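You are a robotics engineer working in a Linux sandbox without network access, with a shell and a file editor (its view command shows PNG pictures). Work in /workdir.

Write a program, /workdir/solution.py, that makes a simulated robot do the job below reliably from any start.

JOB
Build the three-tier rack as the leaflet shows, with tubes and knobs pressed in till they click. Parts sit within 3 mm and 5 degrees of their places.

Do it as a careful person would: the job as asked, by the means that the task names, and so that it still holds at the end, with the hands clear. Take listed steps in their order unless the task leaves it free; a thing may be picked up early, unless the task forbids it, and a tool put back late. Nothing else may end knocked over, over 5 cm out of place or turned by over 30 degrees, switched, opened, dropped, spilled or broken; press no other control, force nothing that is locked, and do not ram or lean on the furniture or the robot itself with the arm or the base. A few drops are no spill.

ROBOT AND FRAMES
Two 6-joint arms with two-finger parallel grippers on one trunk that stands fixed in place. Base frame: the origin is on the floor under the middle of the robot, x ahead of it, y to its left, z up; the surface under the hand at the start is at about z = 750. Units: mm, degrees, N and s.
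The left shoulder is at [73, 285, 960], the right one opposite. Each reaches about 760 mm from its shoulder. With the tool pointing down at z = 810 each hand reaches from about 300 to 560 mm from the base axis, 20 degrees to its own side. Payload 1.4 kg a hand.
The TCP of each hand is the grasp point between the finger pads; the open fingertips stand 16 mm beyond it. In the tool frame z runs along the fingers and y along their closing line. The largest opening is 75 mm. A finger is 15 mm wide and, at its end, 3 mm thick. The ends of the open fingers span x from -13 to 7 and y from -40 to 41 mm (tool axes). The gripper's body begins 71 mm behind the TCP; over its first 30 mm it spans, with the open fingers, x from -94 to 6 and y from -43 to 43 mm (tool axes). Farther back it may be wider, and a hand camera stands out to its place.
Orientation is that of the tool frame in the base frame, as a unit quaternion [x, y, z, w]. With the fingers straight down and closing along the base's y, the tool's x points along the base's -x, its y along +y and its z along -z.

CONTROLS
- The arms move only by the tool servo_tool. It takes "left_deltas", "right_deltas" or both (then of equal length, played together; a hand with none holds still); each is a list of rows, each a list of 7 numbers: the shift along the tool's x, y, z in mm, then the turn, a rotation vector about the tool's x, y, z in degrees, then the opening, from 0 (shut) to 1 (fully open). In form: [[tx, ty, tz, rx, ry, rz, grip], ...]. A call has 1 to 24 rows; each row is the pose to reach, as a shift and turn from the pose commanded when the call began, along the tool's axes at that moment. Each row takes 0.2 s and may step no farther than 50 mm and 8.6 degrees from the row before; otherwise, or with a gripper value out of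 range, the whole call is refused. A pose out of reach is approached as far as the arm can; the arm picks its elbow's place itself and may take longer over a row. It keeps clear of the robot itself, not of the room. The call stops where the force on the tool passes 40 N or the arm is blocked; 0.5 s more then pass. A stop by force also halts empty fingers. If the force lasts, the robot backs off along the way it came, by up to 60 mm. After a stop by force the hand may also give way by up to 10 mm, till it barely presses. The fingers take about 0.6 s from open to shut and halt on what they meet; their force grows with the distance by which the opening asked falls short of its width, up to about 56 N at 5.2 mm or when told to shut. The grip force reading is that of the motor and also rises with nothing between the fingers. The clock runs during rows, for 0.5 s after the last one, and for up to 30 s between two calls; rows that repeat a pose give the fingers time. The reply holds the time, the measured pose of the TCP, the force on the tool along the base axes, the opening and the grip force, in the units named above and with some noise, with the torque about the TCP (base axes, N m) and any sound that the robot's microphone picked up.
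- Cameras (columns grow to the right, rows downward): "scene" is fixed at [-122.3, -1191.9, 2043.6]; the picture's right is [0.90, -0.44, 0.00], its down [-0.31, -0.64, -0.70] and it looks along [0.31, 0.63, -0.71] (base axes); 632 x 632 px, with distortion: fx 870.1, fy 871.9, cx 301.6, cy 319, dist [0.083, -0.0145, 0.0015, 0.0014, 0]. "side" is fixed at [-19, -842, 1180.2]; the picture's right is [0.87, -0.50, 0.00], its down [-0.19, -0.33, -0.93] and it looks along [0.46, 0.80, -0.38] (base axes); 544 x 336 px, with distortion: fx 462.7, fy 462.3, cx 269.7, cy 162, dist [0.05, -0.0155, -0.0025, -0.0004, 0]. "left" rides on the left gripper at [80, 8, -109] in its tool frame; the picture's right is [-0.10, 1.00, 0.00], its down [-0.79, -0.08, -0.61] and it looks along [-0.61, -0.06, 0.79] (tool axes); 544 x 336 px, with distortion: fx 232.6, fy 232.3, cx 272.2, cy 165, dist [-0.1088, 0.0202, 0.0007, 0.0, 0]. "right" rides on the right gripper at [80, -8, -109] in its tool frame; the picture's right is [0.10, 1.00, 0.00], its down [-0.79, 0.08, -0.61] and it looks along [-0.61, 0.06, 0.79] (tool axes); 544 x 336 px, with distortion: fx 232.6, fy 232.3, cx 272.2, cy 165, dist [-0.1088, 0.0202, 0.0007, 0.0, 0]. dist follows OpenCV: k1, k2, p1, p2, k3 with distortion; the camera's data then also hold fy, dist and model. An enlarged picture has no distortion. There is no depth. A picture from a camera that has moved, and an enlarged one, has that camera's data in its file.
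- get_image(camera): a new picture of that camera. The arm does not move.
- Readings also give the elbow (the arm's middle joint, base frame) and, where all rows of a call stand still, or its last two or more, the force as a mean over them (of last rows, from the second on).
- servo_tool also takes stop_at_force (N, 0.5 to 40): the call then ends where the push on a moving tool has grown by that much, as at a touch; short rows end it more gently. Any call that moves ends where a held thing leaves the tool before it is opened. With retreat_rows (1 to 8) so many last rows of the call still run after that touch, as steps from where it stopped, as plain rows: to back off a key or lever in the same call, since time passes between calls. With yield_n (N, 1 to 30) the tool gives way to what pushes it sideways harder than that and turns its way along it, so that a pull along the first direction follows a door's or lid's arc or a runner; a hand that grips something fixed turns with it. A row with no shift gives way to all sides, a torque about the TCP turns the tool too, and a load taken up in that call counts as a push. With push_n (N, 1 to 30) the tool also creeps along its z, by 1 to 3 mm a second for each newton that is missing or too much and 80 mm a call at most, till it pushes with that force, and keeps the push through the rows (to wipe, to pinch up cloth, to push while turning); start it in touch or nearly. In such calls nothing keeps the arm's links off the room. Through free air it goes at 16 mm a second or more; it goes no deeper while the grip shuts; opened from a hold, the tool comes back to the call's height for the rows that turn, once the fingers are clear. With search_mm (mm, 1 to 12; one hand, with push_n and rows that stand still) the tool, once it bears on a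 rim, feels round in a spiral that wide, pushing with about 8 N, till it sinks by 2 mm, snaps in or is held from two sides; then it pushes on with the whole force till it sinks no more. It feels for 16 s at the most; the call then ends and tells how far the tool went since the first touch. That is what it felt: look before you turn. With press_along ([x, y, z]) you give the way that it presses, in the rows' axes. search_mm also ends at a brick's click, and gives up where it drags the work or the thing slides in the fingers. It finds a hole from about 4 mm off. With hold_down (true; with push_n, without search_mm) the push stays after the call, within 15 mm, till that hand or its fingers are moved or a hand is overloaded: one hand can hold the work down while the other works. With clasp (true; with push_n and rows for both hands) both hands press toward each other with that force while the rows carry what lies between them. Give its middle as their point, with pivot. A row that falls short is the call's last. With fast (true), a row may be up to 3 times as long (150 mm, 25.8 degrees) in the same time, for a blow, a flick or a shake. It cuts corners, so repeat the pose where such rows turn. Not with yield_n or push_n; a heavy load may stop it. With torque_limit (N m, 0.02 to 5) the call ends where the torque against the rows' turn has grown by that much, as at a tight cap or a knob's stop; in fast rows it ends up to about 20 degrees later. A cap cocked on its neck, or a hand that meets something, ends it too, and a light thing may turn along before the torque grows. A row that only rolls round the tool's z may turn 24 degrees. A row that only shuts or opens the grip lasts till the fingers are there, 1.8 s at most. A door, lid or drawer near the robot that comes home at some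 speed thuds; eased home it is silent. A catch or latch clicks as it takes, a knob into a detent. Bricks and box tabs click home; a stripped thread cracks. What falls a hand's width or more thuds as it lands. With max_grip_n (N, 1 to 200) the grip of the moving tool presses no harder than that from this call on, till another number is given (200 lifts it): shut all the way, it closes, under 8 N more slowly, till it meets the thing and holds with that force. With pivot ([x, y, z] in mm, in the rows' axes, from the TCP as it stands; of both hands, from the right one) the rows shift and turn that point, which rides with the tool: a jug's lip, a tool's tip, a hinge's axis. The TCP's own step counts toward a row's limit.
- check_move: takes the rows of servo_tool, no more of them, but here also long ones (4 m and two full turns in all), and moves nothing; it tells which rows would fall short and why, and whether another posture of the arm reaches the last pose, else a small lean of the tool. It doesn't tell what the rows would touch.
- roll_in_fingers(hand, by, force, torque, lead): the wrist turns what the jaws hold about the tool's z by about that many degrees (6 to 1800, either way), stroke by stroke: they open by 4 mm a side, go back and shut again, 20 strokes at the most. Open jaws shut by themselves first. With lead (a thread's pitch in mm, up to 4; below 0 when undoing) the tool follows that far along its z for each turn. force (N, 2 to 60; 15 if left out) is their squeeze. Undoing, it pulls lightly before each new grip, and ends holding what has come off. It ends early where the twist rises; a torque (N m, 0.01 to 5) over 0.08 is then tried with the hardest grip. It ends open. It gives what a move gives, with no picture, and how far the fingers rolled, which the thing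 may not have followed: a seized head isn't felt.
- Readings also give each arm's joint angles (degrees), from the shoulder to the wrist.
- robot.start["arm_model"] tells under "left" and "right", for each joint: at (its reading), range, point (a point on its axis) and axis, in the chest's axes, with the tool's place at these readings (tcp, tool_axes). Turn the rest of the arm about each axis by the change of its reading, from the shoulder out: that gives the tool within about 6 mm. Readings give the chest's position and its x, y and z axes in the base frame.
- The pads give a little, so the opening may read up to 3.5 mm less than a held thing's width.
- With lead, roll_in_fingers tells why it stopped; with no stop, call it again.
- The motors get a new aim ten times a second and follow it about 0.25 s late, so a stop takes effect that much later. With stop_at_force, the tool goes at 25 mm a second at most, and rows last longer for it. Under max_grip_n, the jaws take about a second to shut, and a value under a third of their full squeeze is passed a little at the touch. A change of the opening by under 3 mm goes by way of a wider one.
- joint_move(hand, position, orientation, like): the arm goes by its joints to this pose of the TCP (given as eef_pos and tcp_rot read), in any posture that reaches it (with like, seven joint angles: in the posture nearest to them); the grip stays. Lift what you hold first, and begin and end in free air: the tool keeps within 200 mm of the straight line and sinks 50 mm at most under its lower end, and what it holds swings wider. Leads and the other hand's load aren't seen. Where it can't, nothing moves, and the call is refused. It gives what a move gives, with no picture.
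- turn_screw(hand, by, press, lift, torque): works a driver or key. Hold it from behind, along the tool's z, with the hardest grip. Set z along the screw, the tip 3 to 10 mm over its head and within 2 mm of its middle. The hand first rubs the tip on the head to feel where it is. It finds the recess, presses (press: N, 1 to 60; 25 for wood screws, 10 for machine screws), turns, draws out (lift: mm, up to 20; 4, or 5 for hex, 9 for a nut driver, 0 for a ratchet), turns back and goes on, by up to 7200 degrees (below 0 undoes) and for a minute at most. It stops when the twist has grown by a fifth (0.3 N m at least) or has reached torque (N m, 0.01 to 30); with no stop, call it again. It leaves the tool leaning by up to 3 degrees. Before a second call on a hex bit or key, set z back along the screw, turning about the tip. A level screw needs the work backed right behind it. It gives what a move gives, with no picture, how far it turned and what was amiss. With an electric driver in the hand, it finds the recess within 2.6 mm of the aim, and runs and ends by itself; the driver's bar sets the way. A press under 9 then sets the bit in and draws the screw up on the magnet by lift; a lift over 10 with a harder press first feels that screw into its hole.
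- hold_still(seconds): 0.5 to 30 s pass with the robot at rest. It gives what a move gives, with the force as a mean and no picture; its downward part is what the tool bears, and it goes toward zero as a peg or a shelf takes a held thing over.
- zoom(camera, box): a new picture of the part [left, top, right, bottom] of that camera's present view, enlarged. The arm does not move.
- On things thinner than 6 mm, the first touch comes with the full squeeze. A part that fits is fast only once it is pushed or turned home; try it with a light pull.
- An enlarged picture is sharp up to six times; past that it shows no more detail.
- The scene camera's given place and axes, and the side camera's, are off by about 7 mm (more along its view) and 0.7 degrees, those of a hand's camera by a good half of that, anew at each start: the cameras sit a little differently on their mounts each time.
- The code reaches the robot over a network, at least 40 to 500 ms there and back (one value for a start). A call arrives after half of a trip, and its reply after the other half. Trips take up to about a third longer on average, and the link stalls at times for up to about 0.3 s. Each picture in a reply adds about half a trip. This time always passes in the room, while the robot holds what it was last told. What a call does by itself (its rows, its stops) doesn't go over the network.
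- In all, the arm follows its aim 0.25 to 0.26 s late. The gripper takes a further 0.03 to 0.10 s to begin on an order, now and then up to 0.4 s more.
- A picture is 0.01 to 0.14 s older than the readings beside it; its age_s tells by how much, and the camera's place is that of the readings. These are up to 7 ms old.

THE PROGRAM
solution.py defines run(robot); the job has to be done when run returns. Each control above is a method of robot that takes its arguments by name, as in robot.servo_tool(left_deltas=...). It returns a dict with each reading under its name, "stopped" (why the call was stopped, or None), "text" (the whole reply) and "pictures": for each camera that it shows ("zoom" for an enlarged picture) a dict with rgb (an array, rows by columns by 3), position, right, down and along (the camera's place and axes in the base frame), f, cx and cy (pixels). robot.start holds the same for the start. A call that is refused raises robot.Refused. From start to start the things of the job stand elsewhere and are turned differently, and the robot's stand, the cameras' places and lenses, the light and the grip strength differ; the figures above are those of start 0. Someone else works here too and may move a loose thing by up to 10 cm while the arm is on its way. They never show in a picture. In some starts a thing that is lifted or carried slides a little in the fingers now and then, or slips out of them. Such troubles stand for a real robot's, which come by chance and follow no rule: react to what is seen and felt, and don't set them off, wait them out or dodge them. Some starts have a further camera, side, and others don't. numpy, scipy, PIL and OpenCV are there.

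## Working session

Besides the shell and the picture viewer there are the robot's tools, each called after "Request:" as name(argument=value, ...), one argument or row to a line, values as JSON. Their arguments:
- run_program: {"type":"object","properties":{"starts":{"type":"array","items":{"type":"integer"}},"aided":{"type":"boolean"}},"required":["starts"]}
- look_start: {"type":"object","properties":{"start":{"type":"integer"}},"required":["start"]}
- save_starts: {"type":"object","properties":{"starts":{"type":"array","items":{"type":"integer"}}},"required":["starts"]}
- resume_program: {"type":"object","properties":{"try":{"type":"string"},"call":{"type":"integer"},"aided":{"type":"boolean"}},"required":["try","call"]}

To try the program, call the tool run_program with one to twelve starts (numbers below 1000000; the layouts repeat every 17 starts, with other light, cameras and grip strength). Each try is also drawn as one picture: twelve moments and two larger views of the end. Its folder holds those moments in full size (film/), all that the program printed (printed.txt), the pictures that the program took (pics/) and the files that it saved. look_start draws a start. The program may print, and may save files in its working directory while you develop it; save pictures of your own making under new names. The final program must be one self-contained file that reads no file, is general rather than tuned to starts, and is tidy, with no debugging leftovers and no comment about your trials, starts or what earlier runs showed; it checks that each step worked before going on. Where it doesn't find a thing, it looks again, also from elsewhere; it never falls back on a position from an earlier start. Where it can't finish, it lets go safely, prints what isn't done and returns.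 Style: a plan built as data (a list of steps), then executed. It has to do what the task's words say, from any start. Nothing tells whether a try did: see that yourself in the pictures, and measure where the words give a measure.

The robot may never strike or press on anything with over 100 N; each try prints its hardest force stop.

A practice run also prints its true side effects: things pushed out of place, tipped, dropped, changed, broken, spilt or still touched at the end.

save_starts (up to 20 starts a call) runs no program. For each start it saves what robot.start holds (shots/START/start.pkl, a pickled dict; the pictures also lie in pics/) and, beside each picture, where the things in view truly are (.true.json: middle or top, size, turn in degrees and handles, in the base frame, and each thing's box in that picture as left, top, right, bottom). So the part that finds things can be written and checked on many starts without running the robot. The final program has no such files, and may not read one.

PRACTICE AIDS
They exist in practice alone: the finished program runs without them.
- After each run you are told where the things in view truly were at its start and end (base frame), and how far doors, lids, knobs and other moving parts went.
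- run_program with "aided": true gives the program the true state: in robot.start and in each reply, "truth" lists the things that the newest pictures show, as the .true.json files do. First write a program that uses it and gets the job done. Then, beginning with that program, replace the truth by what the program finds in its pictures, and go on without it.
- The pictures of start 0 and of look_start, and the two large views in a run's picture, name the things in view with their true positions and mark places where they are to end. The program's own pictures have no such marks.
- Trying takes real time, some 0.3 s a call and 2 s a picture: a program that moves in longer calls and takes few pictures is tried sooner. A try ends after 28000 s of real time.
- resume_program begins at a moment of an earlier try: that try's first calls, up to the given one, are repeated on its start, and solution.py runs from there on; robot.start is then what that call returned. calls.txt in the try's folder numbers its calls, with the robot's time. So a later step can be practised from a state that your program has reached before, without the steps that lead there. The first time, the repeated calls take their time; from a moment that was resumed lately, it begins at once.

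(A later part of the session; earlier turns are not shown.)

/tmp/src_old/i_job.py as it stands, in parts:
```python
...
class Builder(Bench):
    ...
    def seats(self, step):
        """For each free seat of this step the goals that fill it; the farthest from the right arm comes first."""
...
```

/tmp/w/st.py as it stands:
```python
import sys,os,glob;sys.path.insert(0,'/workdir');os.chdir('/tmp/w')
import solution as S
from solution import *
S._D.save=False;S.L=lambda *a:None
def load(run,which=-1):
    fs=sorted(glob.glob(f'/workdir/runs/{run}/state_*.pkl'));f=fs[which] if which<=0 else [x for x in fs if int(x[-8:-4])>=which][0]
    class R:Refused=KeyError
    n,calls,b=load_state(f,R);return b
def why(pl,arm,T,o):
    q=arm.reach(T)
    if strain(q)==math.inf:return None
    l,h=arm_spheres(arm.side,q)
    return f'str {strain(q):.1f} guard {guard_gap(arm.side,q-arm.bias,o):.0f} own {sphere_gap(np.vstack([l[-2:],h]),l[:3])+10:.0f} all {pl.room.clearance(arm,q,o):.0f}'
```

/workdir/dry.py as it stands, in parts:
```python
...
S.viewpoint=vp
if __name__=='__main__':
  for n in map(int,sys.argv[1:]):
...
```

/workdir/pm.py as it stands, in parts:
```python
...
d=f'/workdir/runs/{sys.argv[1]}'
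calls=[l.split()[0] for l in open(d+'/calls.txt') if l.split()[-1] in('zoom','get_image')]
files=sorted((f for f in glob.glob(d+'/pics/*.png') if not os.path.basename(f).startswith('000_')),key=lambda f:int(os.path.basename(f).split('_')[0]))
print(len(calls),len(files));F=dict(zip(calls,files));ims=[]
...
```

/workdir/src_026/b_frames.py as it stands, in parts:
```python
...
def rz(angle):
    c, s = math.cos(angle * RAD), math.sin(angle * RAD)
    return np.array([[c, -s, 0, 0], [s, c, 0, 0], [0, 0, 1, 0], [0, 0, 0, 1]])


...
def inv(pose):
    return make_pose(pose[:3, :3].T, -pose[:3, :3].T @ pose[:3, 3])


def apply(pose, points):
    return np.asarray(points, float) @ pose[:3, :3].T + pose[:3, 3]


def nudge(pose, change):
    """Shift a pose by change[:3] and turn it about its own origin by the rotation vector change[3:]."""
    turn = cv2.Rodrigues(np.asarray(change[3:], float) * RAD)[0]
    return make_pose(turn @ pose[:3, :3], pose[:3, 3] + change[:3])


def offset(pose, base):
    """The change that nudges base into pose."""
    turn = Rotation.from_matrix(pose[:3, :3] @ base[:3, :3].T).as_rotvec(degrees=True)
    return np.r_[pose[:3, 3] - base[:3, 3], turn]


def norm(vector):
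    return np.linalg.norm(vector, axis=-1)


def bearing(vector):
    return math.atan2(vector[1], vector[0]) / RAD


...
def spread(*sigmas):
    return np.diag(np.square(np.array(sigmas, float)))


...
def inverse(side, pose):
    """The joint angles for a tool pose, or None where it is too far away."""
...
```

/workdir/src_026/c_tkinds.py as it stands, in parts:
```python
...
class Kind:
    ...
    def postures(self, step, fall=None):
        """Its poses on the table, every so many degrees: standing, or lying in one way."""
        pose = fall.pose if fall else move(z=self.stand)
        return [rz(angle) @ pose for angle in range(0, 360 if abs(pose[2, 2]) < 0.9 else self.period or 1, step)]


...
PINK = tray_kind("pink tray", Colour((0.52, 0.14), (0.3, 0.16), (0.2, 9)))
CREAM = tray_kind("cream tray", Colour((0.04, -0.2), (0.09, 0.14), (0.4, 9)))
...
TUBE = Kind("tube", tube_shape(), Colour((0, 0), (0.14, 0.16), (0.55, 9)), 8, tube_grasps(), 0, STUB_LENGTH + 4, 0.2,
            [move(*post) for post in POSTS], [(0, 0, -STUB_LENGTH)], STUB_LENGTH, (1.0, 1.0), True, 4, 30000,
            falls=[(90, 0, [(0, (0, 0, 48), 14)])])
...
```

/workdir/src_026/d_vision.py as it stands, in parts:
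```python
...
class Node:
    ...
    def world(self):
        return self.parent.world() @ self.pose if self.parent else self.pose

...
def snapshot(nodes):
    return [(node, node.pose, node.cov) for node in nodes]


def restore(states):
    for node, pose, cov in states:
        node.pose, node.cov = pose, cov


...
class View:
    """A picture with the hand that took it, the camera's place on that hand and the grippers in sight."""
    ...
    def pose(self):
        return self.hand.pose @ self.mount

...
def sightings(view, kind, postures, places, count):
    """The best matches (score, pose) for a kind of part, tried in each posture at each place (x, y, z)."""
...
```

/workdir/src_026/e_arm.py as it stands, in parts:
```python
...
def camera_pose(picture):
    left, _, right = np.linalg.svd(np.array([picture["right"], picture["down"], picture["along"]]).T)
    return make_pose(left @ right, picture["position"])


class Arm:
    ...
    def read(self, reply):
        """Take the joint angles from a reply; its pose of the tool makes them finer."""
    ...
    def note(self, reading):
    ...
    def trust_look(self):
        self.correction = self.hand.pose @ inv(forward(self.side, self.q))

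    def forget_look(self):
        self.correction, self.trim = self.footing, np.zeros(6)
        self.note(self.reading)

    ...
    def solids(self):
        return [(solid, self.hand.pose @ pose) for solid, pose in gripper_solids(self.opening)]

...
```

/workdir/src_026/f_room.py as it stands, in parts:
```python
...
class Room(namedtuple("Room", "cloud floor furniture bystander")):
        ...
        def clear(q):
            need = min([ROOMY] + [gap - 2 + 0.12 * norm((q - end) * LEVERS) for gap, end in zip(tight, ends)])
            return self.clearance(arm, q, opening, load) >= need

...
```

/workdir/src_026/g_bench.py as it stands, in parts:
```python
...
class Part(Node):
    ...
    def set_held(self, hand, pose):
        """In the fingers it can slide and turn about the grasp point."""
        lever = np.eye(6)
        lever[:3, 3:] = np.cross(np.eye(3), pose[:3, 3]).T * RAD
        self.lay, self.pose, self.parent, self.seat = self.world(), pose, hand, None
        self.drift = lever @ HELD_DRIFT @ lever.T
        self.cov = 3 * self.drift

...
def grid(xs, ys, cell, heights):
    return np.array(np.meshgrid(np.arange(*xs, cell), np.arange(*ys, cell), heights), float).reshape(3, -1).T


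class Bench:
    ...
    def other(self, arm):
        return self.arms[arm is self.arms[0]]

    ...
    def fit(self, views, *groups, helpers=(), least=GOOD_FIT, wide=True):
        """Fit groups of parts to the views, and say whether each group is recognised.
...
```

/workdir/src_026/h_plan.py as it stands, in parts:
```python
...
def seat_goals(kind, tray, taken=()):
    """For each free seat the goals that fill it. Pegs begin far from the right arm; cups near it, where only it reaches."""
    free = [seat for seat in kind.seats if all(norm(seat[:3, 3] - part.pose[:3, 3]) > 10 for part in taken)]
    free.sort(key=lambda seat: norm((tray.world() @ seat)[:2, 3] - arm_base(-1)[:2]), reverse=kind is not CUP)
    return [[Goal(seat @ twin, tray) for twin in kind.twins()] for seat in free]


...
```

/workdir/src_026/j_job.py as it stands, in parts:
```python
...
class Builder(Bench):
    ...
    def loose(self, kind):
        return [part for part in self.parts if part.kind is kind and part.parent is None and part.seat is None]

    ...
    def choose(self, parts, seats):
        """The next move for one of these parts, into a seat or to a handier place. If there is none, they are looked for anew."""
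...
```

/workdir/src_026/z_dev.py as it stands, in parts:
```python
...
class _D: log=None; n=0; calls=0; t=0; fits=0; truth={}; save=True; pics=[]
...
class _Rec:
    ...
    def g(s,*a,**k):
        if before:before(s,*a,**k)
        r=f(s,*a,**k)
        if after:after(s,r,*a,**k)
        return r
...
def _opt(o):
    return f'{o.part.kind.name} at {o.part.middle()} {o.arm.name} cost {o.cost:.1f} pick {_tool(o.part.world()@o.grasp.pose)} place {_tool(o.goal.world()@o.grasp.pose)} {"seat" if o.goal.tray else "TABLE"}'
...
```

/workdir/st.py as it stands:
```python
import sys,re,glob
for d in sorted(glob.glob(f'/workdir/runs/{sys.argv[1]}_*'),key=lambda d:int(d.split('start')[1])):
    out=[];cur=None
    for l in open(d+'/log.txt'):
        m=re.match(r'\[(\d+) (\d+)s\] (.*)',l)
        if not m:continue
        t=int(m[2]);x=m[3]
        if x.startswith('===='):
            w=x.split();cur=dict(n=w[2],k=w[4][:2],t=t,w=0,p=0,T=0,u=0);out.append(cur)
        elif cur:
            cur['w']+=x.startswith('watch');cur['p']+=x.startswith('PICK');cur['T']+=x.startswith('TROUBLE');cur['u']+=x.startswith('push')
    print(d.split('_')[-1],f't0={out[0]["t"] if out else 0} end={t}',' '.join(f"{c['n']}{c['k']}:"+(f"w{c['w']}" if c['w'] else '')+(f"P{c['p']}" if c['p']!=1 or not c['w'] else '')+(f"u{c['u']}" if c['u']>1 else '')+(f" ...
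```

```bash
cd /tmp/w; cat > r2.py <<'EOF'
from st import *
import json
d='/workdir/runs/026_start89'
calls=[int(l.split()[0]) for l in open(d+'/calls.txt') if l.split()[-1] in('zoom','get_image')]
files=sorted((f for f in glob.glob(d+'/pics/*.png') if not os.path.basename(f).startswith('000_')),key=lambda f:int(os.path.basename(f).split('_')[0]))
F=dict(zip(calls,files))
def pic(n):
    p=json.load(open(F[n][:-3]+'json'));p['rgb']=cv2.imread(F[n])[:,:,::-1].copy();return p
def setarm(arm,n):arm.note(inverse(arm.side,camera_pose(pic(n))@inv(arm.nominal_mount)))
def views(b,*pairs):
    for arm,n in pairs:setarm(arm,n)
    return [View(pic(n),arm.hand,arm.mount,arm.solids()[:5]+b.other(arm).solids(),arm.balance) for arm,n in pairs]
def setup():
    b=load('027_start89',583);Lh,Rh=b.arms
    for a in b.arms:a.forget_look()
    green,pink=b.trays;green.cov=spread(8,8,1,.3,.3,3)
    pegs=[p for p in b.parts if p.parent is pink and p.kind is TUBE]
    for first in (Lh,Rh):
        if (first.side==1)==(pic(580)['position'][1]>pic(581)['position'][1]):break
    print(b.fit(views(b,(first,580),(b.other(first),581)),[pink],pegs),green.pose[:3,3],bearing(green.pose[:3,0]))
    cream,=b.loose(CREAM);seats=seat_goals(CREAM,pink);o=b.choose([cream],seats);print(S._opt(o))
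    Lh.opening=24;print(b.fit(views(b,(Lh,584)),[cream]));Lh.trust_look();print(b.fit(views(b,(Lh,589)),[cream]))
    tool=cream.world()@o.grasp.pose;slip=offset(inv(tool)@Lh.hand.pose,np.eye(4))*[1,0,1,0,1,0]
    Lh.grasp=o.grasp;cream.set_held(Lh.hand,inv(o.grasp.pose@nudge(np.eye(4),slip)));Lh.held=cream;Lh.opening=2.7
    print(b.fit(views(b,(Lh,594)),[cream]),offset(inv(cream.pose),o.grasp.pose))
    for a in b.arms:a.forget_look()
    return b,o,cream,pink,pegs
if __name__=='__main__':
  S.L=lambda *a:print(' '.join(map(str,a))[:200]);S._D.save=True
  b,o,cream,pink,pegs=setup();Lh,Rh=b.arms
  for n in (599,603,607,611):
    ok=b.fit(views(b,(Lh,n),(Rh,n+1)),[cream],pegs,helpers=[pink])
    print('WATCH',n,ok,str(apply(inv(o.goal.world())@cream.world(),CREAM.entry)-CREAM.entry).replace('\n',''),offset(inv(cream.pose),o.grasp.pose),b.trays[0].pose[:3,3])
    for a in b.arms:a.trust_look()
EOF
python3 r2.py
```

```text
  fit1 r0 1.71s s7.5 pink 0.15[0.13/311, 0.17/441] tube 0.18[0.32/54, 0.11/100] tube 0.20[0.24/100, 0.10/29] tube 0.29[0.26/100, 0.33/99] tube 0.10[0.03/58, 0.17/72] [342.6  -7.3 906.6] col 0.19
  fit2 r1 1.69s s8.5 pink 0.14[0.13/327, 0.14/449] tube 0.19[0.14/45, 0.23/81] tube 0.36[0.40/100, 0.25/26] tube 0.34[0.42/100, 0.28/99] tube 0.12[0.12/51, 0.14/42] [348.3 -12.9 908. ] col 0.14
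  fit3 r0 1.60s s6.1 pink 0.11[0.10/317, 0.13/460] tube 0.25[0.29/55, 0.24/85] tube 0.21[0.21/100, 0.23/33] tube 0.29[0.33/100, 0.27/100] tube 0.10[0.07/60, 0.14/41] [346.9 -13.6 904.3] col 0.20
  fit4 r0 1.67s s3.6 pink 0.09[0.09/420, 0.10/453] tube 0.24[0.05/56, 0.43/58] tube 0.22[0.21/100, 0.25/48] tube 0.18[0.16/101, 0.21/100] tube 0.20[0.25/58, 0.10/26] [348.8 -11.6 907.3] col 0.20
  fit5 r0 1.60s s8.4 pink 0.15[0.14/265, 0.16/452] tube 0.20[0.15/90, 0.25/96] tube 0.23[0.24/100, 0.23/29] tube 0.19[0.20/78, 0.20/87] tube 0.24[0.30/67, 0.21/77] [337.8  -7.7 904.1] col 0.55
  fit6 r1 1.85s s10.5 pink 0.14[0.13/328, 0.15/441] tube 0.15[0.32/43, 0.08/92] tube 0.23[0.26/100, 0.16/34] tube 0.27[0.32/100, 0.24/100] tube 0.27[0.26/48, 0.30/69] [340.2  -9.4 908.9] col 0.16
  fit7 r0 1.92s s5.7 pink 0.08[0.07/398, 0.08/452] tube 0.24[0.15/59, 0.32/65] tube 0.20[0.21/100, 0.20/57] tube 0.14[0.18/100, 0.11/100] tube 0.21[0.31/59, 0.07/34] [343.9 -17.6 905. ] col 0.26
  fit8 r0 1.60s s3.6 pink 0.11[0.13/351, 0.10/422] tube 0.16[0.21/71, 0.13/80] tube 0.08[0.09/100] tube 0.27[0.25/89, 0.33/59] tube 0.15[0.21/69, 0.11/83] [ 348.8    7.4  908.1] col 0.32
  fit9 r2 1.63s s6.5 pink 0.14[0.12/302, 0.16/455] tube 0.16[0.20/54, 0.15/91] tube 0.16[0.23/100, 0.00/39] tube 0.24[0.28/95, 0.21/99] tube 0.15[0.09/58, 0.21/71] [338.7  -4.3 907.2] col 0.20
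  fit10 r0 1.53s s5.3 pink 0.11[0.11/400, 0.12/432] tube 0.22[0.21/56, 0.25/47] tube 0.24[0.26/100, 0.21/56] tube 0.15[0.07/80, 0.21/100] tube 0.32[0.42/57, 0.00/13] [345.8 -14.6 911.4] col 0.33
  fit11 r0 1.53s s11.2 pink 0.12[0.10/403, 0.14/410] tube 0.10[0.13/84, 0.00/21] tube 0.18[0.23/100, 0.07/35] tube 0.14[0.17/90, 0.11/56] tube 0.22[0.28/53, 0.18/70] [345.4 -12.9 906.3] col 0.26
False [ 340.7    1.8  795.8] 134.9982169931815
cream tray at [ 399.4  261.8  776.8] left cost 2.2 pick [ 346.   233.1  783.3] hd -90 lean 26 place [ 323.2  -56.4 1009. ] hd -45 lean 26 seat
  fit12 r0 0.20s s0.8 cream 0.76[0.77/466] [ 396.7  266.5  794.8] col 0.67
True
  fit13 r0 0.11s s0.3 cream 0.77[0.78/467] [ 396.5  266.1  794.9] col 0.78
True
  fit14 r0 0.12s s0.3 cream 0.83[0.84/373] [ 394.1  265.   857.9] col 0.81
True [66.6 -0.1 -0.8  0.  -0.1 -0.2]
  fit15 r0 2.01s s4.6 cream 0.17[0.20/373, 0.15/376] tube 0.08[0.06/33, 0.10/32] tube 0.14[0.14/84] tube 0.00[] tube 0.16[0.27/17, 0.15/100] pink 0.18[0.23/140, 0.16/235] [ 392.6  -59.9 1056.7] col 0.
  fit16 r1 1.77s s5.1 cream 0.24[0.34/369, 0.14/348] tube 0.10[0.21/32, 0.02/40] tube 0.05[0.06/101] tube 0.00[] tube 0.20[0.84/16, 0.11/100] pink 0.30[0.28/155, 0.31/235] [ 394.2  -54.  1062.1] col 0
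  fit17 r0 2.20s s2.8 cream 0.20[0.32/363, 0.07/350] tube 0.04[0.03/42, 0.05/54] tube 0.07[0.08/91] tube 0.00[] tube 0.22[0.28/26, 0.21/100] pink 0.24[0.23/178, 0.25/219] [ 392.8  -61.9 1068.1] col 0.
  fit18 r0 2.05s s3.7 cream 0.22[0.29/367, 0.16/369] tube 0.10[0.21/28, 0.00/30] tube 0.04[0.05/93] tube 0.00[] tube 0.23[1.00/12, 0.14/100] pink 0.23[0.28/149, 0.20/228] [ 389.   -56.8 1057.4] col 0.
  fit19 r0 1.89s s3.4 cream 0.15[0.18/357, 0.12/365] tube 0.08[0.12/25, 0.06/34] tube 0.08[0.08/45] tube 0.00[] tube 0.18[0.19/100] pink 0.19[0.23/131, 0.16/216] [ 388.7  -58.8 1058.7] col 0.49
  fit20 r1 2.28s s3.2 cream 0.22[0.29/368, 0.15/374] tube 0.13[0.25/32, 0.00/26] tube 0.11[0.12/101] tube 0.00[] tube 0.17[0.62/17, 0.10/100] pink 0.21[0.20/153, 0.22/240] [ 395.1  -63.2 1052.9] col 0
  fit21 r0 1.28s s1.6 cream 0.62[0.64/360, 0.60/363] tube 0.01[0.00/29, 0.04/20] tube 0.06[0.07/101] tube 0.00[] tube 0.19[0.66/17, 0.11/89] pink 0.27[0.25/170, 0.28/233] [ 395.5  -59.  1039.8] col 0.
  fit22 r0 1.71s s4.7 cream 0.16[0.22/303, 0.09/293] tube 0.10[0.12/25, 0.10/37] tube 0.14[0.14/84] tube 0.00[] tube 0.14[0.25/8, 0.14/100] pink 0.19[0.24/130, 0.16/235] [ 386.2  -57.4 1064.4] col 0.4
  fit23 r2 2.15s s4.5 cream 0.20[0.22/362, 0.18/321] tube 0.07[0.13/37, 0.00/33] tube 0.12[0.13/73] tube 0.00[] tube 0.08[0.09/100] pink 0.17[0.24/132, 0.13/249] [ 388.8  -56.7 1064.1] col 0.56
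  fit24 r0 1.71s s2.5 cream 0.29[0.31/122, 0.29/323] tube 0.09[0.08/49, 0.12/22] tube 0.03[0.03/90] tube 0.00[] tube 0.20[0.21/44, 0.20/90] pink 0.20[0.24/185, 0.18/242] [ 398.6  -61.3 1042. ] col 0.8
  fit25 r0 1.76s s4.0 cream 0.18[0.24/304, 0.12/246] tube 0.08[0.00/20, 0.12/45] tube 0.16[0.17/60] tube 0.00[] tube 0.06[0.06/100] pink 0.17[0.23/130, 0.13/251] [ 385.7  -52.1 1065.6] col 0.46
WATCH 599 False [[-77.3   5.   36.1] [-77.7   5.   37. ] [-77.3   5.9  33.1] [-77.7   5.9  34.1]] [66.6 -0.1 -0.8  0.  -0.1 -0.2] [ 340.7    1.8  795.8]
  fit26 r0 1.98s s4.5 cream 0.15[0.19/385, 0.11/296] tube 0.09[0.06/33, 0.17/21] tube 0.00[0.00/38] tube 0.00[] tube 0.05[0.08/18, 0.04/100] pink 0.22[0.36/142, 0.15/233] [ 387.6  -49.3 1042.9] col 0.
  fit27 r1 1.58s s4.2 cream 0.24[0.36/309, 0.13/308] tube 0.19[0.31/41, 0.03/24] tube 0.06[0.07/48] tube 0.00[] tube 0.18[0.20/21, 0.18/100] pink 0.20[0.20/171, 0.21/222] [ 380.9  -53.8 1049.2] col 0.
  fit28 r0 1.66s s6.1 cream 0.24[0.34/266, 0.14/269] tube 0.11[0.07/36, 0.19/27] tube 0.05[0.05/50] tube 0.00[] tube 0.17[0.66/24, 0.05/100] pink 0.25[0.35/172, 0.18/224] [ 378.1  -49.6 1053.8] col 0.
  fit29 r0 2.08s s3.5 cream 0.25[0.28/375, 0.22/378] tube 0.20[0.35/27, 0.08/27] tube 0.06[0.07/47] tube 0.00[] tube 0.15[0.17/14, 0.16/84] pink 0.30[0.37/143, 0.26/218] [ 387.3  -54.9 1030.1] col 0.8
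  fit30 r0 1.60s s4.2 cream 0.15[0.20/308, 0.09/275] tube 0.17[0.29/23, 0.10/29] tube 0.00[0.00/34] tube 0.00[] tube 0.20[0.21/100] pink 0.26[0.29/120, 0.24/210] [ 378.1  -48.3 1045.4] col 0.60
  fit31 r1 1.59s s4.8 cream 0.25[0.37/272, 0.13/277] tube 0.11[0.17/39, 0.03/27] tube 0.00[0.00/43] tube 0.00[] tube 0.22[0.57/28, 0.13/100] pink 0.25[0.28/168, 0.24/215] [ 381.7  -47.7 1054.1] col 0.
  fit32 r0 1.90s s5.9 cream 0.67[0.67/369, 0.68/358] tube 0.20[0.31/36, 0.09/24] tube 0.07[0.08/33] tube 0.00[] tube 0.24[0.24/23, 0.25/57] pink 0.15[0.22/167, 0.09/232] [ 387.4  -54.7 1030.9] col 0.8
  fit33 r0 1.61s s3.2 cream 0.15[0.19/291, 0.10/234] tube 0.08[0.18/19, 0.05/57] tube 0.07[0.08/55] tube 0.00[] tube 0.12[0.12/100] pink 0.31[0.40/127, 0.27/203] [ 374.3  -37.7 1048.5] col 0.44
  fit34 r2 2.01s s3.0 cream 0.24[0.32/361, 0.14/300] tube 0.09[0.09/45, 0.10/25] tube 0.05[0.05/50] tube 0.00[] tube 0.12[0.12/24, 0.13/100] pink 0.25[0.28/159, 0.24/221] [ 382.1  -53.1 1050. ] col 0.
  fit35 r0 1.74s s5.5 cream 0.66[0.66/370, 0.67/362] tube 0.11[0.10/31, 0.14/28] tube 0.06[0.07/41] tube 0.00[] tube 0.22[0.68/16, 0.10/56] pink 0.18[0.27/168, 0.12/235] [ 387.3  -54.6 1030. ] col 0.8
  fit36 r0 1.67s s3.3 cream 0.19[0.25/295, 0.12/260] tube 0.12[0.42/11, 0.07/52] tube 0.05[0.06/46] tube 0.00[] tube 0.17[0.17/100] pink 0.36[0.44/113, 0.32/187] [ 368.9  -36.5 1045.3] col 0.42
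WATCH 603 False [[-80.    6.1   3.9] [-80.9   6.1   4.9] [-72.9   8.6  52.6] [-73.8   8.7  53.6]] [66.6 -0.1 -0.8  0.  -0.1 -0.2] [ 340.7    1.8  795.8]
  fit37 r0 1.74s s5.1 cream 0.17[0.23/291, 0.10/282] tube 0.07[0.06/45, 0.10/34] tube 0.02[0.02/68] tube 0.00[] tube 0.09[0.17/21, 0.07/100] pink 0.17[0.20/155, 0.15/235] [ 376.6  -59.6 1056.7] col 0.
  fit38 r1 2.19s s3.9 cream 0.16[0.23/367, 0.10/357] tube 0.06[0.03/39, 0.14/19] tube 0.06[0.06/90] tube 0.00[] tube 0.08[0.20/15, 0.07/97] pink 0.13[0.15/146, 0.12/241] [ 380.5  -58.1 1047.8] col 0.7
  fit39 r0 2.30s s6.3 cream 0.24[0.34/353, 0.14/334] tube 0.15[0.19/53, 0.10/27] tube 0.07[0.08/35] tube 0.00[] tube 0.06[0.00/38, 0.08/100] pink 0.21[0.34/138, 0.12/200] [ 386.5  -54.7 1043.6] col 0.
  fit40 r0 2.28s s6.7 cream 0.23[0.34/370, 0.12/365] tube 0.16[0.18/35, 0.15/24] tube 0.05[0.05/52] tube 0.00[] tube 0.08[0.00/14, 0.09/100] pink 0.30[0.39/133, 0.25/220] [ 382.8  -52.2 1039.5] col 0.
  fit41 r0 2.04s s6.1 cream 0.18[0.18/294, 0.18/208] tube 0.14[0.16/43, 0.12/38] tube 0.05[0.05/51] tube 0.00[] tube 0.10[0.00/19, 0.12/100] pink 0.28[0.37/135, 0.23/219] [ 376.1  -52.4 1057.3] col 0.
  fit42 r1 2.05s s4.9 cream 0.22[0.29/360, 0.15/310] tube 0.10[0.15/47, 0.02/30] tube 0.05[0.05/52] tube 0.00[] tube 0.08[0.00/28, 0.10/100] pink 0.23[0.27/146, 0.22/218] [ 381.7  -51.1 1050.8] col 0.
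  fit43 r0 2.02s s7.2 cream 0.42[0.48/319, 0.37/326] tube 0.09[0.11/41, 0.07/23] tube 0.04[0.05/54] tube 0.00[] tube 0.22[0.32/36, 0.19/91] pink 0.22[0.20/133, 0.23/225] [ 378.8  -50.8 1033.7] col 0.9
  fit44 r0 1.67s s5.7 cream 0.18[0.21/284, 0.15/182] tube 0.09[0.17/41, 0.05/62] tube 0.06[0.06/49] tube 0.00[] tube 0.09[0.00/21, 0.11/100] pink 0.28[0.35/136, 0.24/212] [ 375.4  -48.1 1059.8] col 0.
  fit45 r2 2.16s s6.5 cream 0.15[0.17/366, 0.12/309] tube 0.12[0.18/40, 0.06/32] tube 0.00[0.00/55] tube 0.00[] tube 0.09[0.06/25, 0.10/101] pink 0.24[0.30/142, 0.21/227] [ 378.6  -55.3 1050.9] col 0.
  fit46 r0 1.75s s6.2 cream 0.25[0.58/152, 0.11/336] tube 0.18[0.19/51, 0.19/15] tube 0.05[0.05/53] tube 0.00[] tube 0.15[0.24/46, 0.11/88] pink 0.19[0.25/135, 0.16/228] [ 388.4  -62.4 1032.6] col 0.9
  fit47 r0 1.72s s6.4 cream 0.17[0.23/288, 0.09/205] tube 0.10[0.18/35, 0.05/57] tube 0.00[0.00/52] tube 0.00[] tube 0.11[0.12/100] pink 0.25[0.26/114, 0.24/204] [ 369.   -47.4 1055.9] col 0.44
WATCH 607 False [[-80.4  10.3   3.9] [-81.4  10.3   5.2] [-73.3  13.1  52.7] [-74.3  13.1  53.9]] [66.6 -0.1 -0.8  0.  -0.1 -0.2] [ 340.7    1.8  795.8]
  fit48 r0 2.08s s4.9 cream 0.19[0.24/344, 0.12/274] tube 0.09[0.17/45, 0.00/32] tube 0.05[0.05/52] tube 0.00[] tube 0.11[0.04/31, 0.13/100] pink 0.23[0.24/142, 0.23/214] [ 379.7  -58.3 1053.9] col 0.
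  fit49 r1 1.74s s3.3 cream 0.22[0.29/295, 0.15/271] tube 0.08[0.14/47, 0.00/30] tube 0.05[0.05/50] tube 0.00[] tube 0.08[0.08/30, 0.08/100] pink 0.26[0.27/151, 0.26/210] [ 376.8  -59.5 1055.4] col 0.
  fit50 r0 1.76s s4.0 cream 0.31[0.43/284, 0.17/248] tube 0.09[0.15/51, 0.00/34] tube 0.07[0.07/59] tube 0.00[] tube 0.07[0.07/36, 0.08/100] pink 0.24[0.22/147, 0.26/213] [ 377.9  -56.8 1058.6] col 0.
  fit51 r0 2.08s s5.8 cream 0.22[0.22/434, 0.22/385] tube 0.16[0.18/28, 0.18/17] tube 0.00[0.00/55] tube 0.00[] tube 0.16[0.17/84] pink 0.18[0.21/98, 0.17/224] [ 380.5  -52.7 1031.4] col 0.80
  fit52 r0 1.72s s4.5 cream 0.15[0.11/302, 0.21/233] tube 0.10[0.15/39, 0.07/38] tube 0.00[0.00/45] tube 0.00[] tube 0.10[0.00/12, 0.12/101] pink 0.22[0.26/137, 0.20/214] [ 377.   -52.3 1053.6] col 0.
  fit53 r1 2.04s s4.5 cream 0.22[0.31/359, 0.11/321] tube 0.07[0.12/45, 0.00/23] tube 0.00[0.00/47] tube 0.00[] tube 0.12[0.12/38, 0.12/100] pink 0.29[0.31/153, 0.28/205] [ 381.   -58.7 1050.6] col 0.
  fit54 r0 2.32s s3.4 cream 0.61[0.56/369, 0.67/353] tube 0.15[0.12/43, 0.28/14] tube 0.07[0.08/57] tube 0.00[] tube 0.07[0.07/28, 0.07/81] pink 0.20[0.24/152, 0.17/197] [ 380.2  -60.5 1034.6] col 0.8
  fit55 r0 1.69s s5.9 cream 0.15[0.18/290, 0.10/194] tube 0.07[0.17/41, 0.00/52] tube 0.05[0.05/47] tube 0.00[] tube 0.10[0.05/26, 0.11/100] pink 0.28[0.34/134, 0.24/204] [ 371.1  -55.3 1060.3] col 0.
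  fit56 r2 1.89s s6.0 cream 0.15[0.17/383, 0.14/340] tube 0.15[0.16/43, 0.16/19] tube 0.08[0.09/36] tube 0.00[] tube 0.18[0.25/36, 0.17/100] pink 0.21[0.25/134, 0.18/216] [ 384.1  -57.4 1045.5] col 0.
  fit57 r0 1.87s s4.4 cream 0.49[0.65/329, 0.33/335] tube 0.11[0.16/49, 0.00/17] tube 0.06[0.06/52] tube 0.00[] tube 0.11[0.07/36, 0.13/88] pink 0.23[0.24/142, 0.23/215] [ 382.2  -61.8 1034.5] col 0.8
  fit58 r0 1.73s s4.2 cream 0.21[0.24/294, 0.18/226] tube 0.07[0.16/31, 0.00/36] tube 0.06[0.06/52] tube 0.00[] tube 0.08[0.08/100] pink 0.21[0.13/101, 0.25/195] [ 367.9  -50.1 1052.2] col 0.44
WATCH 611 False [[-81.4  14.1   4.5] [-82.6  14.1   6.6] [-74.3  17.9  53.3] [-75.4  17.9  55.5]] [66.6 -0.1 -0.8  0.  -0.1 -0.2] [ 340.7    1.8  795.8]
```

```bash
cd /tmp/w; python3 - <<'EOF'
s=open('r2.py').read()
s=s.replace('''    print(b.fit(views(b,(first,580),(b.other(first),581)),[pink],pegs),green.pose[:3,3],bearing(green.pose[:3,0]))
''','''    vs=views(b,(first,580),(b.other(first),581));R=[]
    setarm(Lh,599);v=views(b,(Rh,600))[0]
    places=grid((280,420),(-70,70),5,pink.world()[2,3]-PINK.stand)
    for sc,pose in sightings(v,PINK,PINK.postures(4),places,3):
        tw=pose if pose[:3,0]@pink.world()[:3,0]>0 else pose@rz(180)
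        old=snapshot([green]);green.pose=tw@inv(pink.world())@green.pose;green.cov=spread(7,7,1,.3,.3,4);vs=views(b,(first,580),(b.other(first),581))
        ok=b.fit(vs,[pink],pegs,wide=False);print(sc,ok,green.pose[:3,3],bearing(green.pose[:3,0]))
        if ok:break
        restore(old)
''')
s=s.replace("    tool=cream.world()@o.grasp.pose;","    o=o._replace(grasp=min(CREAM.grasps,key=lambda g:norm(offset(cream.world()@g.pose,Lh.hand.pose))))\n    tool=cream.world()@o.grasp.pose;")
s=s.replace("    return b,o,","    setarm(Lh,599);o=o._replace(goal=min(seats[0],key=lambda g:norm(offset(g.world(),cream.world()))))\n    return b,o,")
s=s.replace("  S.L=lambda *a:print(' '.join(map(str,a))[:200]);S._D.save=True\n  b,o,cream,pink,pegs=setup();Lh,Rh=b.arms\n","  b,o,cream,pink,pegs=setup();Lh,Rh=b.arms\n  S.L=lambda *a:print(' '.join(map(str,a))[:190]);S._D.save=True;S._D.fits=0\n").replace("(599,603,607,611)","(599,603)")
open('r2.py','w').write(s)
EOF
python3 r2.py | head -40
```

```text
0.4928006374458374 True [390.6 -65.2 795.8] 133.7611048001497
cream tray at [ 399.4  261.8  776.8] left cost 2.7 pick [ 345.8  297.1  783.3] hd -90 lean 26 place [ 327.3  -76.8 1009.1] hd -46 lean 26 seat
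True
True
True [ 2.6 -0.1 -0.8  0.  -0.1 -0.2]
  fit1 r0 2.17s s2.2 cream 0.20[0.23/376, 0.18/375] tube 0.63[0.69/50] tube 0.79[0.74/59, 0.90/57] tube 0.78[0.81/68, 0.80/76] tube 0.68[0.70/101] pink 0.74[0.84/140, 0.71/317] [ 393.7  -57.
  fit2 r1 2.23s s4.1 cream 0.20[0.30/367, 0.10/363] tube 0.63[0.68/55] tube 0.79[0.74/59, 0.89/60] tube 0.77[0.81/68, 0.78/76] tube 0.67[0.70/101] pink 0.72[0.79/150, 0.70/318] [ 393.1  -56.
  fit3 r0 2.13s s2.6 cream 0.21[0.30/367, 0.11/326] tube 0.51[0.54/69] tube 0.71[0.74/59, 0.74/73] tube 0.78[0.81/68, 0.80/76] tube 0.69[0.72/101] pink 0.69[0.65/170, 0.71/318] [ 395.8  -59.
  fit4 r0 2.30s s2.6 cream 0.20[0.24/349, 0.15/353] tube 0.64[0.70/47] tube 0.70[0.75/59, 0.70/78] tube 0.78[0.82/68, 0.79/76] tube 0.67[0.70/101] pink 0.73[0.83/144, 0.70/318] [ 388.   -54.
  fit5 r0 2.35s s1.7 cream 0.20[0.27/371, 0.13/405] tube 0.53[0.56/66] tube 0.79[0.75/59, 0.90/51] tube 0.79[0.83/64, 0.79/76] tube 0.67[0.70/101] pink 0.74[0.85/129, 0.70/318] [ 390.8  -57.
  fit6 r1 2.28s s2.0 cream 0.17[0.29/368, 0.06/365] tube 0.65[0.70/46] tube 0.79[0.74/59, 0.88/63] tube 0.78[0.82/68, 0.78/76] tube 0.67[0.70/101] pink 0.70[0.71/162, 0.70/318] [ 398.3  -64.
  fit7 r0 1.17s s1.5 cream 0.65[0.70/356, 0.61/359] tube 0.50[0.55/44] tube 0.79[0.74/59, 0.90/59] tube 0.78[0.81/68, 0.80/76] tube 0.72[0.75/98] pink 0.74[0.81/144, 0.72/317] [ 395.6  -59.4
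  fit8 r0 1.78s s2.1 cream 0.17[0.24/304, 0.11/330] tube 0.35[0.36/100] tube 0.75[0.67/53, 0.90/44] tube 0.78[0.86/55, 0.76/73] tube 0.68[0.71/101] pink 0.73[0.85/123, 0.70/318] [ 386.6  -54
  fit9 r2 2.07s s2.8 cream 0.26[0.35/353, 0.17/345] tube 0.61[0.65/59] tube 0.70[0.74/59, 0.70/78] tube 0.79[0.85/68, 0.79/76] tube 0.68[0.70/101] pink 0.74[0.83/145, 0.70/318] [ 389.1  -53.
  fit10 r0 1.73s s1.9 cream 0.34[0.34/127, 0.34/320] tube 0.53[0.57/45] tube 0.63[0.74/59, 0.58/89] tube 0.78[0.82/68, 0.79/76] tube 0.67[0.70/101] pink 0.62[0.49/191, 0.71/318] [ 398.7  -61
  fit11 r0 1.80s s1.8 cream 0.18[0.22/290, 0.12/224] tube 0.35[0.36/100] tube 0.78[0.74/59, 0.90/44] tube 0.78[0.82/68, 0.79/76] tube 0.69[0.72/101] pink 0.72[0.82/146, 0.69/318] [ 385.1  -5
WATCH 599 True [[  7.4  -6.3  47.3] [  9.2  -6.3  48.7] [ 17.2 -10.9  -9.5] [ 19.  -10.9  -8.1]] [ 4.4 -0.1  1.4 -0.  18.  -0.3] [390.  -66.4 796.4]
  fit12 r0 1.37s s1.9 cream 0.68[0.66/354, 0.70/345] tube 0.71[0.80/33] tube 0.84[0.86/59, 0.90/36] tube 0.75[0.81/50, 0.75/67] tube 0.74[0.77/101] pink 0.65[0.59/178, 0.69/309] [ 388.2  -54
WATCH 603 True [[10.3 -7.5 13. ] [11.4 -7.5 14. ] [10.4 -9.9  6.6] [11.5 -9.9  7.6]] [ 4.  -0.2  1.4  0.1 18.1 -0.3] [390.  -67.2 796.4]
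```

```bash
cd /tmp/w; cat > r3.py <<'EOF'
from r2 import *
b,o,cream,pink,pegs=setup();Lh,Rh=b.arms
lines=[];S.L=lambda *a:lines.append(' '.join(map(str,a)))
for n in (599,603,607,611,615,619,622,627,631,639,646,659):
    lines.clear();ok=b.fit(views(b,(Lh,n),(Rh,n+1)),[cream],pegs,helpers=[pink])
    e=apply(inv(o.goal.world())@cream.world(),CREAM.entry)-CREAM.entry
    print(n,ok,len(lines),lines[0].split('tube')[0][-38:],e[0],e[3],'inhand',offset(inv(cream.pose),o.grasp.pose)[[0,2,4]],'rack',b.trays[0].pose[:3,3],round(bearing(b.trays[0].pose[:3,0])))
    for a in b.arms:a.trust_look()
EOF
python3 r3.py | tail -12
```

```text
599 True 11 s s2.2 cream 0.20[0.23/376, 0.18/375]  [ 7.4 -6.3 47.3] [ 19.  -10.9  -8.1] inhand [  4.4   1.4  18. ] rack [390.  -66.4 796.4] 134
603 True 1 s s1.9 cream 0.68[0.66/354, 0.70/345]  [10.3 -7.5 13. ] [11.5 -9.9  7.6] inhand [  4.    1.4  18.1] rack [390.  -67.2 796.4] 134
607 True 1 s s3.0 cream 0.71[0.74/356, 0.68/343]  [10.2 -8.6 12.8] [10.9 -9.9  6.9] inhand [  4.2   1.4  18.1] rack [388.4 -68.8 796.6] 134
611 True 1 s s3.1 cream 0.70[0.72/356, 0.67/343]  [10.  -8.5 12.9] [ 10.9 -10.3   7. ] inhand [  4.4   1.5  18.2] rack [387.4 -70.5 796.7] 134
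615 True 1 s s3.3 cream 0.71[0.72/357, 0.70/340]  [ 9.8 -8.5 12.8] [ 10.8 -10.4   7.2] inhand [  4.3   1.4  18.2] rack [386.2 -72.4 796.8] 134
619 True 1 s s3.6 cream 0.70[0.75/356, 0.66/336]  [ 9.8 -8.5 12.9] [ 10.7 -10.4   7.2] inhand [  4.4   1.5  18.2] rack [385.1 -74.  796.9] 134
622 True 1 s s0.5 cream 0.67[0.72/354, 0.63/338]  [ 9.6 -8.5 12.7] [ 10.7 -10.7   7.4] inhand [  4.3   1.5  18.3] rack [385.2 -74.1 796.8] 134
627 True 2 s s4.6 cream 0.67[0.73/358, 0.61/336]  [ 9.5 -8.5 13.1] [ 10.7 -10.7   7.2] inhand [  4.3   1.5  18.2] rack [383.8 -76.5 797.1] 134
631 True 2 s s4.9 cream 0.70[0.71/358, 0.70/331]  [ 9.5 -8.5 13.1] [ 10.7 -10.9   7.4] inhand [  4.4   1.5  18.3] rack [382.8 -79.2 797.3] 133
639 True 2  s10.0 cream 0.67[0.70/364, 0.65/325]  [ 9.4 -8.6 12.7] [ 10.6 -10.9   8. ] inhand [  4.4   1.6  18.4] rack [380.3 -84.3 797.8] 133
646 True 2 s s4.9 cream 0.70[0.76/355, 0.65/321]  [ 9.3 -8.7 12.4] [ 10.4 -11.1   8.4] inhand [  4.3   1.6  18.5] rack [379.1 -86.7 797.8] 133
659 True 9 s s9.5 cream 0.62[0.61/374, 0.65/277]  [ 9.  -9.  12.4] [ 10.3 -11.8   8.2] inhand [  4.4   1.7  18.7] rack [377.9 -92.5 799.8] 132
```

```bash
cd /workdir; ls; wc -l src/*; cat build.sh; cat dev.cfg
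```

```text
__pycache__
an1.py
an2.py
an3.py
an4.py
armerr.pkl
b1.py
b2.py
b3.py
b4.py
b5.py
b6.py
bench.sh
build.sh
c1.py
c2.py
c3.py
c4.py
c5.py
c6.py
cal1.py
cal2.py
cal3.py
cal4.py
cases
cov1.py
cs.py
dev.cfg
dry.py
dry2.py
dryall.sh
dryref.pkl
e1.py
e2.py
e3.py
e4.py
e5.py
ed.py
fake.py
final_026.py
fu.py
geo.py
harvest.py
keys.py
kin.py
kin0.py
knobs.pkl
lint.py
log.txt
m.py
mk.sh
mont.py
pics
pk.py
pm.py
q1.py
q2.py
rp.py
runs
s1.py
s2.py
s3.py
s4.py
s5.py
shapes0.py
shots
sights.pkl
solution.py
src
src_017
src_018
src_020
src_022
src_023
src_024
src_025
src_026
st.py
start0
t1.py
top.py
tr.py
v
x1.py
x2.py
x3.py
xlib.py
    28 src/a_head.py
   127 src/b_frames.py
   213 src/c_shapes.py
   151 src/c_tkinds.py
   398 src/d_vision.py
   297 src/e_arm.py
   139 src/f_room.py
   414 src/g_bench.py
   269 src/h_plan.py
   152 src/i_fitting.py
   292 src/j_job.py
   131 src/z_dev.py
  2611 total
#!/bin/bash
# build.sh [final]
cd /workdir
if [ "$1" = final ]; then cat src/[a-y]_*.py > solution.py; else cat src/*.py > solution.py; fi
python3 -m py_compile solution.py
stop=99
```

```bash
cd /workdir; cat src/i_fitting.py
```

```text
# ---------------------------------------------------------------- putting a part into its seat

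PRESS_FORCES = (7, 11, 15, 19, 24, 29)
DITHER = [(0, 0), (0, 0), (-0.6, 0), (1.2, 0), (-0.6, 0.6), (0, -1.2)]


class Fitting:
    """One go at seating the part in an arm's hand, with the other hand's camera watching from the side if it can."""

    def __init__(self, bench, arm, goal):
        self.bench, self.arm, self.goal = bench, arm, goal
        self.part, self.kind = arm.held, arm.held.kind
        self.eyes, self.aim = [arm], np.zeros(2)

    def tool(self, gap, aside=0.0):
        """The tool's pose that has the entry points this far over where they are aimed."""
        return self.goal.over(self.kind, gap, aside) @ move(*self.aim) @ inv(self.part.pose)

    def watch(self):
        """Measure the part against its seat. Gives how far each entry point is from where it has to end."""
        bench, part, kind, tray = self.bench, self.part, self.kind, self.goal.tray
        pegs = [p for p in bench.parts if p.parent is tray and p.kind is TUBE and kind in TRAYS]
        around = apply(self.goal.world(), kind.entry[:, None] + box(*[(-28, 28)] * 3)).reshape(-1, 3)
        views = [bench.view(arm, np.vstack([part.corners(10), around])) for arm in self.eyes]
        if not bench.fit(views, [part], pegs or [tray], helpers=[tray] * bool(pegs)):
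            raise Trouble(f"the {kind.name} and its seat are not both to be seen")
        for arm in self.eyes:
            arm.trust_look()
        return apply(inv(self.goal.world()) @ part.world(), kind.entry) - kind.entry

    def arrive(self):
        bench, arm, kind, watcher = self.bench, self.arm, self.kind, self.bench.other(self.arm)
        bench.travel(arm, arm.joints(self.goal.arrival(kind) @ inv(self.part.pose)))
        arm.check_hold()
        points = np.vstack([apply(self.goal.over(kind, gap), kind.entry) for gap in (0, 6, 14, 25)])
        screens = solids_of(p for p in bench.parts if p not in (self.part, self.goal.tray) and not (kind in TRAYS and p.seat))
        watcher.forget_look()
        place = viewpoint(bench, watcher, arm, [arm.q, arm.joints(self.tool(-kind.depth))], points, screens)
        if place is None:
            bench.park(watcher)
        else:
            bench.travel(watcher, place)
            self.eyes = bench.arms
        try:
            self.watch()
        except Trouble:
            bench.find_rack(bench.other(arm) if place is not None else arm, self.goal.tray)
            raise

    def line_up(self):
        """Bring the entry points just over their place, correcting by sight. Gives their height."""
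        kind = self.kind
        for tries in range(5):
            self.arm.run_up(self.tool(10 if kind.aside else 4, kind.aside))
            error = self.watch()
            if (np.abs(error[:, :2] + [kind.aside, 0] - self.aim) < (0.8 + 0.15 * tries) * kind.leeway).all():
                break
        return error[:, 2].mean()

    def move_in(self):
        """Bring a part that was lined up beside its seat in sideways, till it leans on the tray."""
        for gap, beyond in ((13, 2), (16, 4), (20, 6)):
            self.arm.slide(self.tool(gap, self.kind.aside / 2), self.tool(gap, -beyond), pace=3)
            if self.watch()[:, 0].min() > -self.kind.leeway[0]:
                return
        raise Trouble(f"the {self.kind.name} does not get to the tray")

    def enter(self):
        """Lower it gently. Where it rests on an edge instead, aim the other way next time."""
        arm, kind = self.arm, self.kind
        for dither in DITHER:
            self.aim = np.clip(self.aim + dither, -2, 2)
            height, probe = self.line_up(), min(12, 0.55 * kind.depth)
            arm.heard = False
            if kind.aside:
                self.move_in()
                arm.slide(self.tool(-probe, -1.5), pace=3)
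            else:
                arm.sink(-self.goal.world()[:3, 2], height - kind.depth + probe)
            with contextlib.suppress(Trouble):  # a tray that tips under the part isn't recognised
                error = self.watch()
                if error[:, 2].max() < kind.depth - 2.5 and np.abs(error[:, :2]).max() < 3.5:
                    return
                self.aim -= 0.6 * error[:, :2].mean(0)
            arm.slide(self.tool(6), pace=5)
        raise Trouble(f"the {kind.name} does not go in")

    def press(self):
        """Push ever harder till the click is heard, and say whether it was."""
        arm, kind = self.arm, self.kind
        arm.slide(self.tool(-kind.depth), pace=4)
        for force in PRESS_FORCES:
            if arm.heard or (self.tool(-kind.depth) - arm.hand.pose)[2, 3] > 4:
                break
            arm.push(-force * self.goal.world()[:3, 2], apply(self.part.world(), kind.entry[0]))
        arm.relax()
        return arm.heard

    def press_home(self):
        """Without a click the fingertips may have come down on the post, so it is gripped higher for a second try."""
        arm = self.arm
        if self.press():
            return
        self.watch()
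        arm.let_go()
        arm.slide(move(z=3.5) @ self.part.world() @ arm.grasp.pose, pace=3)
        arm.settle(1.0)
        if not arm.take(self.part, arm.grasp):
            raise Trouble(f"the fingers did not close on the {self.kind.name}")
        self.watch()
        if not self.press():
            raise Trouble(f"the {self.kind.name} did not click")

    def lower_home(self):
        """Lower it all the way; where it is free to be off to one side, lift it a little and centre it."""
        kind = self.kind
        for tries in range(4):
            self.arm.slide(self.tool(-kind.depth - 2), pace=4)
            error = self.watch()
            height, sideways = error[:, 2].max(), error[:, 1].mean()
            if kind.aside and abs(sideways) > 1.2 + 0.2 * tries and tries < 3:
                self.aim[1] -= 0.7 * sideways
                self.arm.slide(self.tool(4 - kind.depth), pace=3)
            elif height < 2 + tries:
                return
        raise Trouble(f"the {kind.name} does not go all the way in")

    def verify(self):
        """Measure the part once it has been let go. If it is not in its place it counts as loose."""
        part = self.part
        part.set_seated(self.goal)
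        part.cov = spread(1.5, 1.5, 1.5, 1.5, 1.5, 1.5)
        try:
            self.watch()
            change = offset(*(pose @ move(*part.shape.middle) for pose in (part.pose, self.goal.pose)))
            if not part.kind.clicks and (norm(change[:3]) > 2.6 or norm(change[3:]) > 4.5):
                raise Trouble(f"the {part.kind.name} does not sit in its place")
        except Trouble:
            if not part.kind.clicks:
                part.set_loose(part.world())
                raise

    def run(self):
        with self.arm.heading_for(self.goal.world() @ inv(self.part.pose)):
            self.arrive()
            self.enter()
            (self.press_home if self.kind.clicks else self.lower_home)()
        self.arm.let_go()
        self.arm.rise(45)
        self.verify()
```

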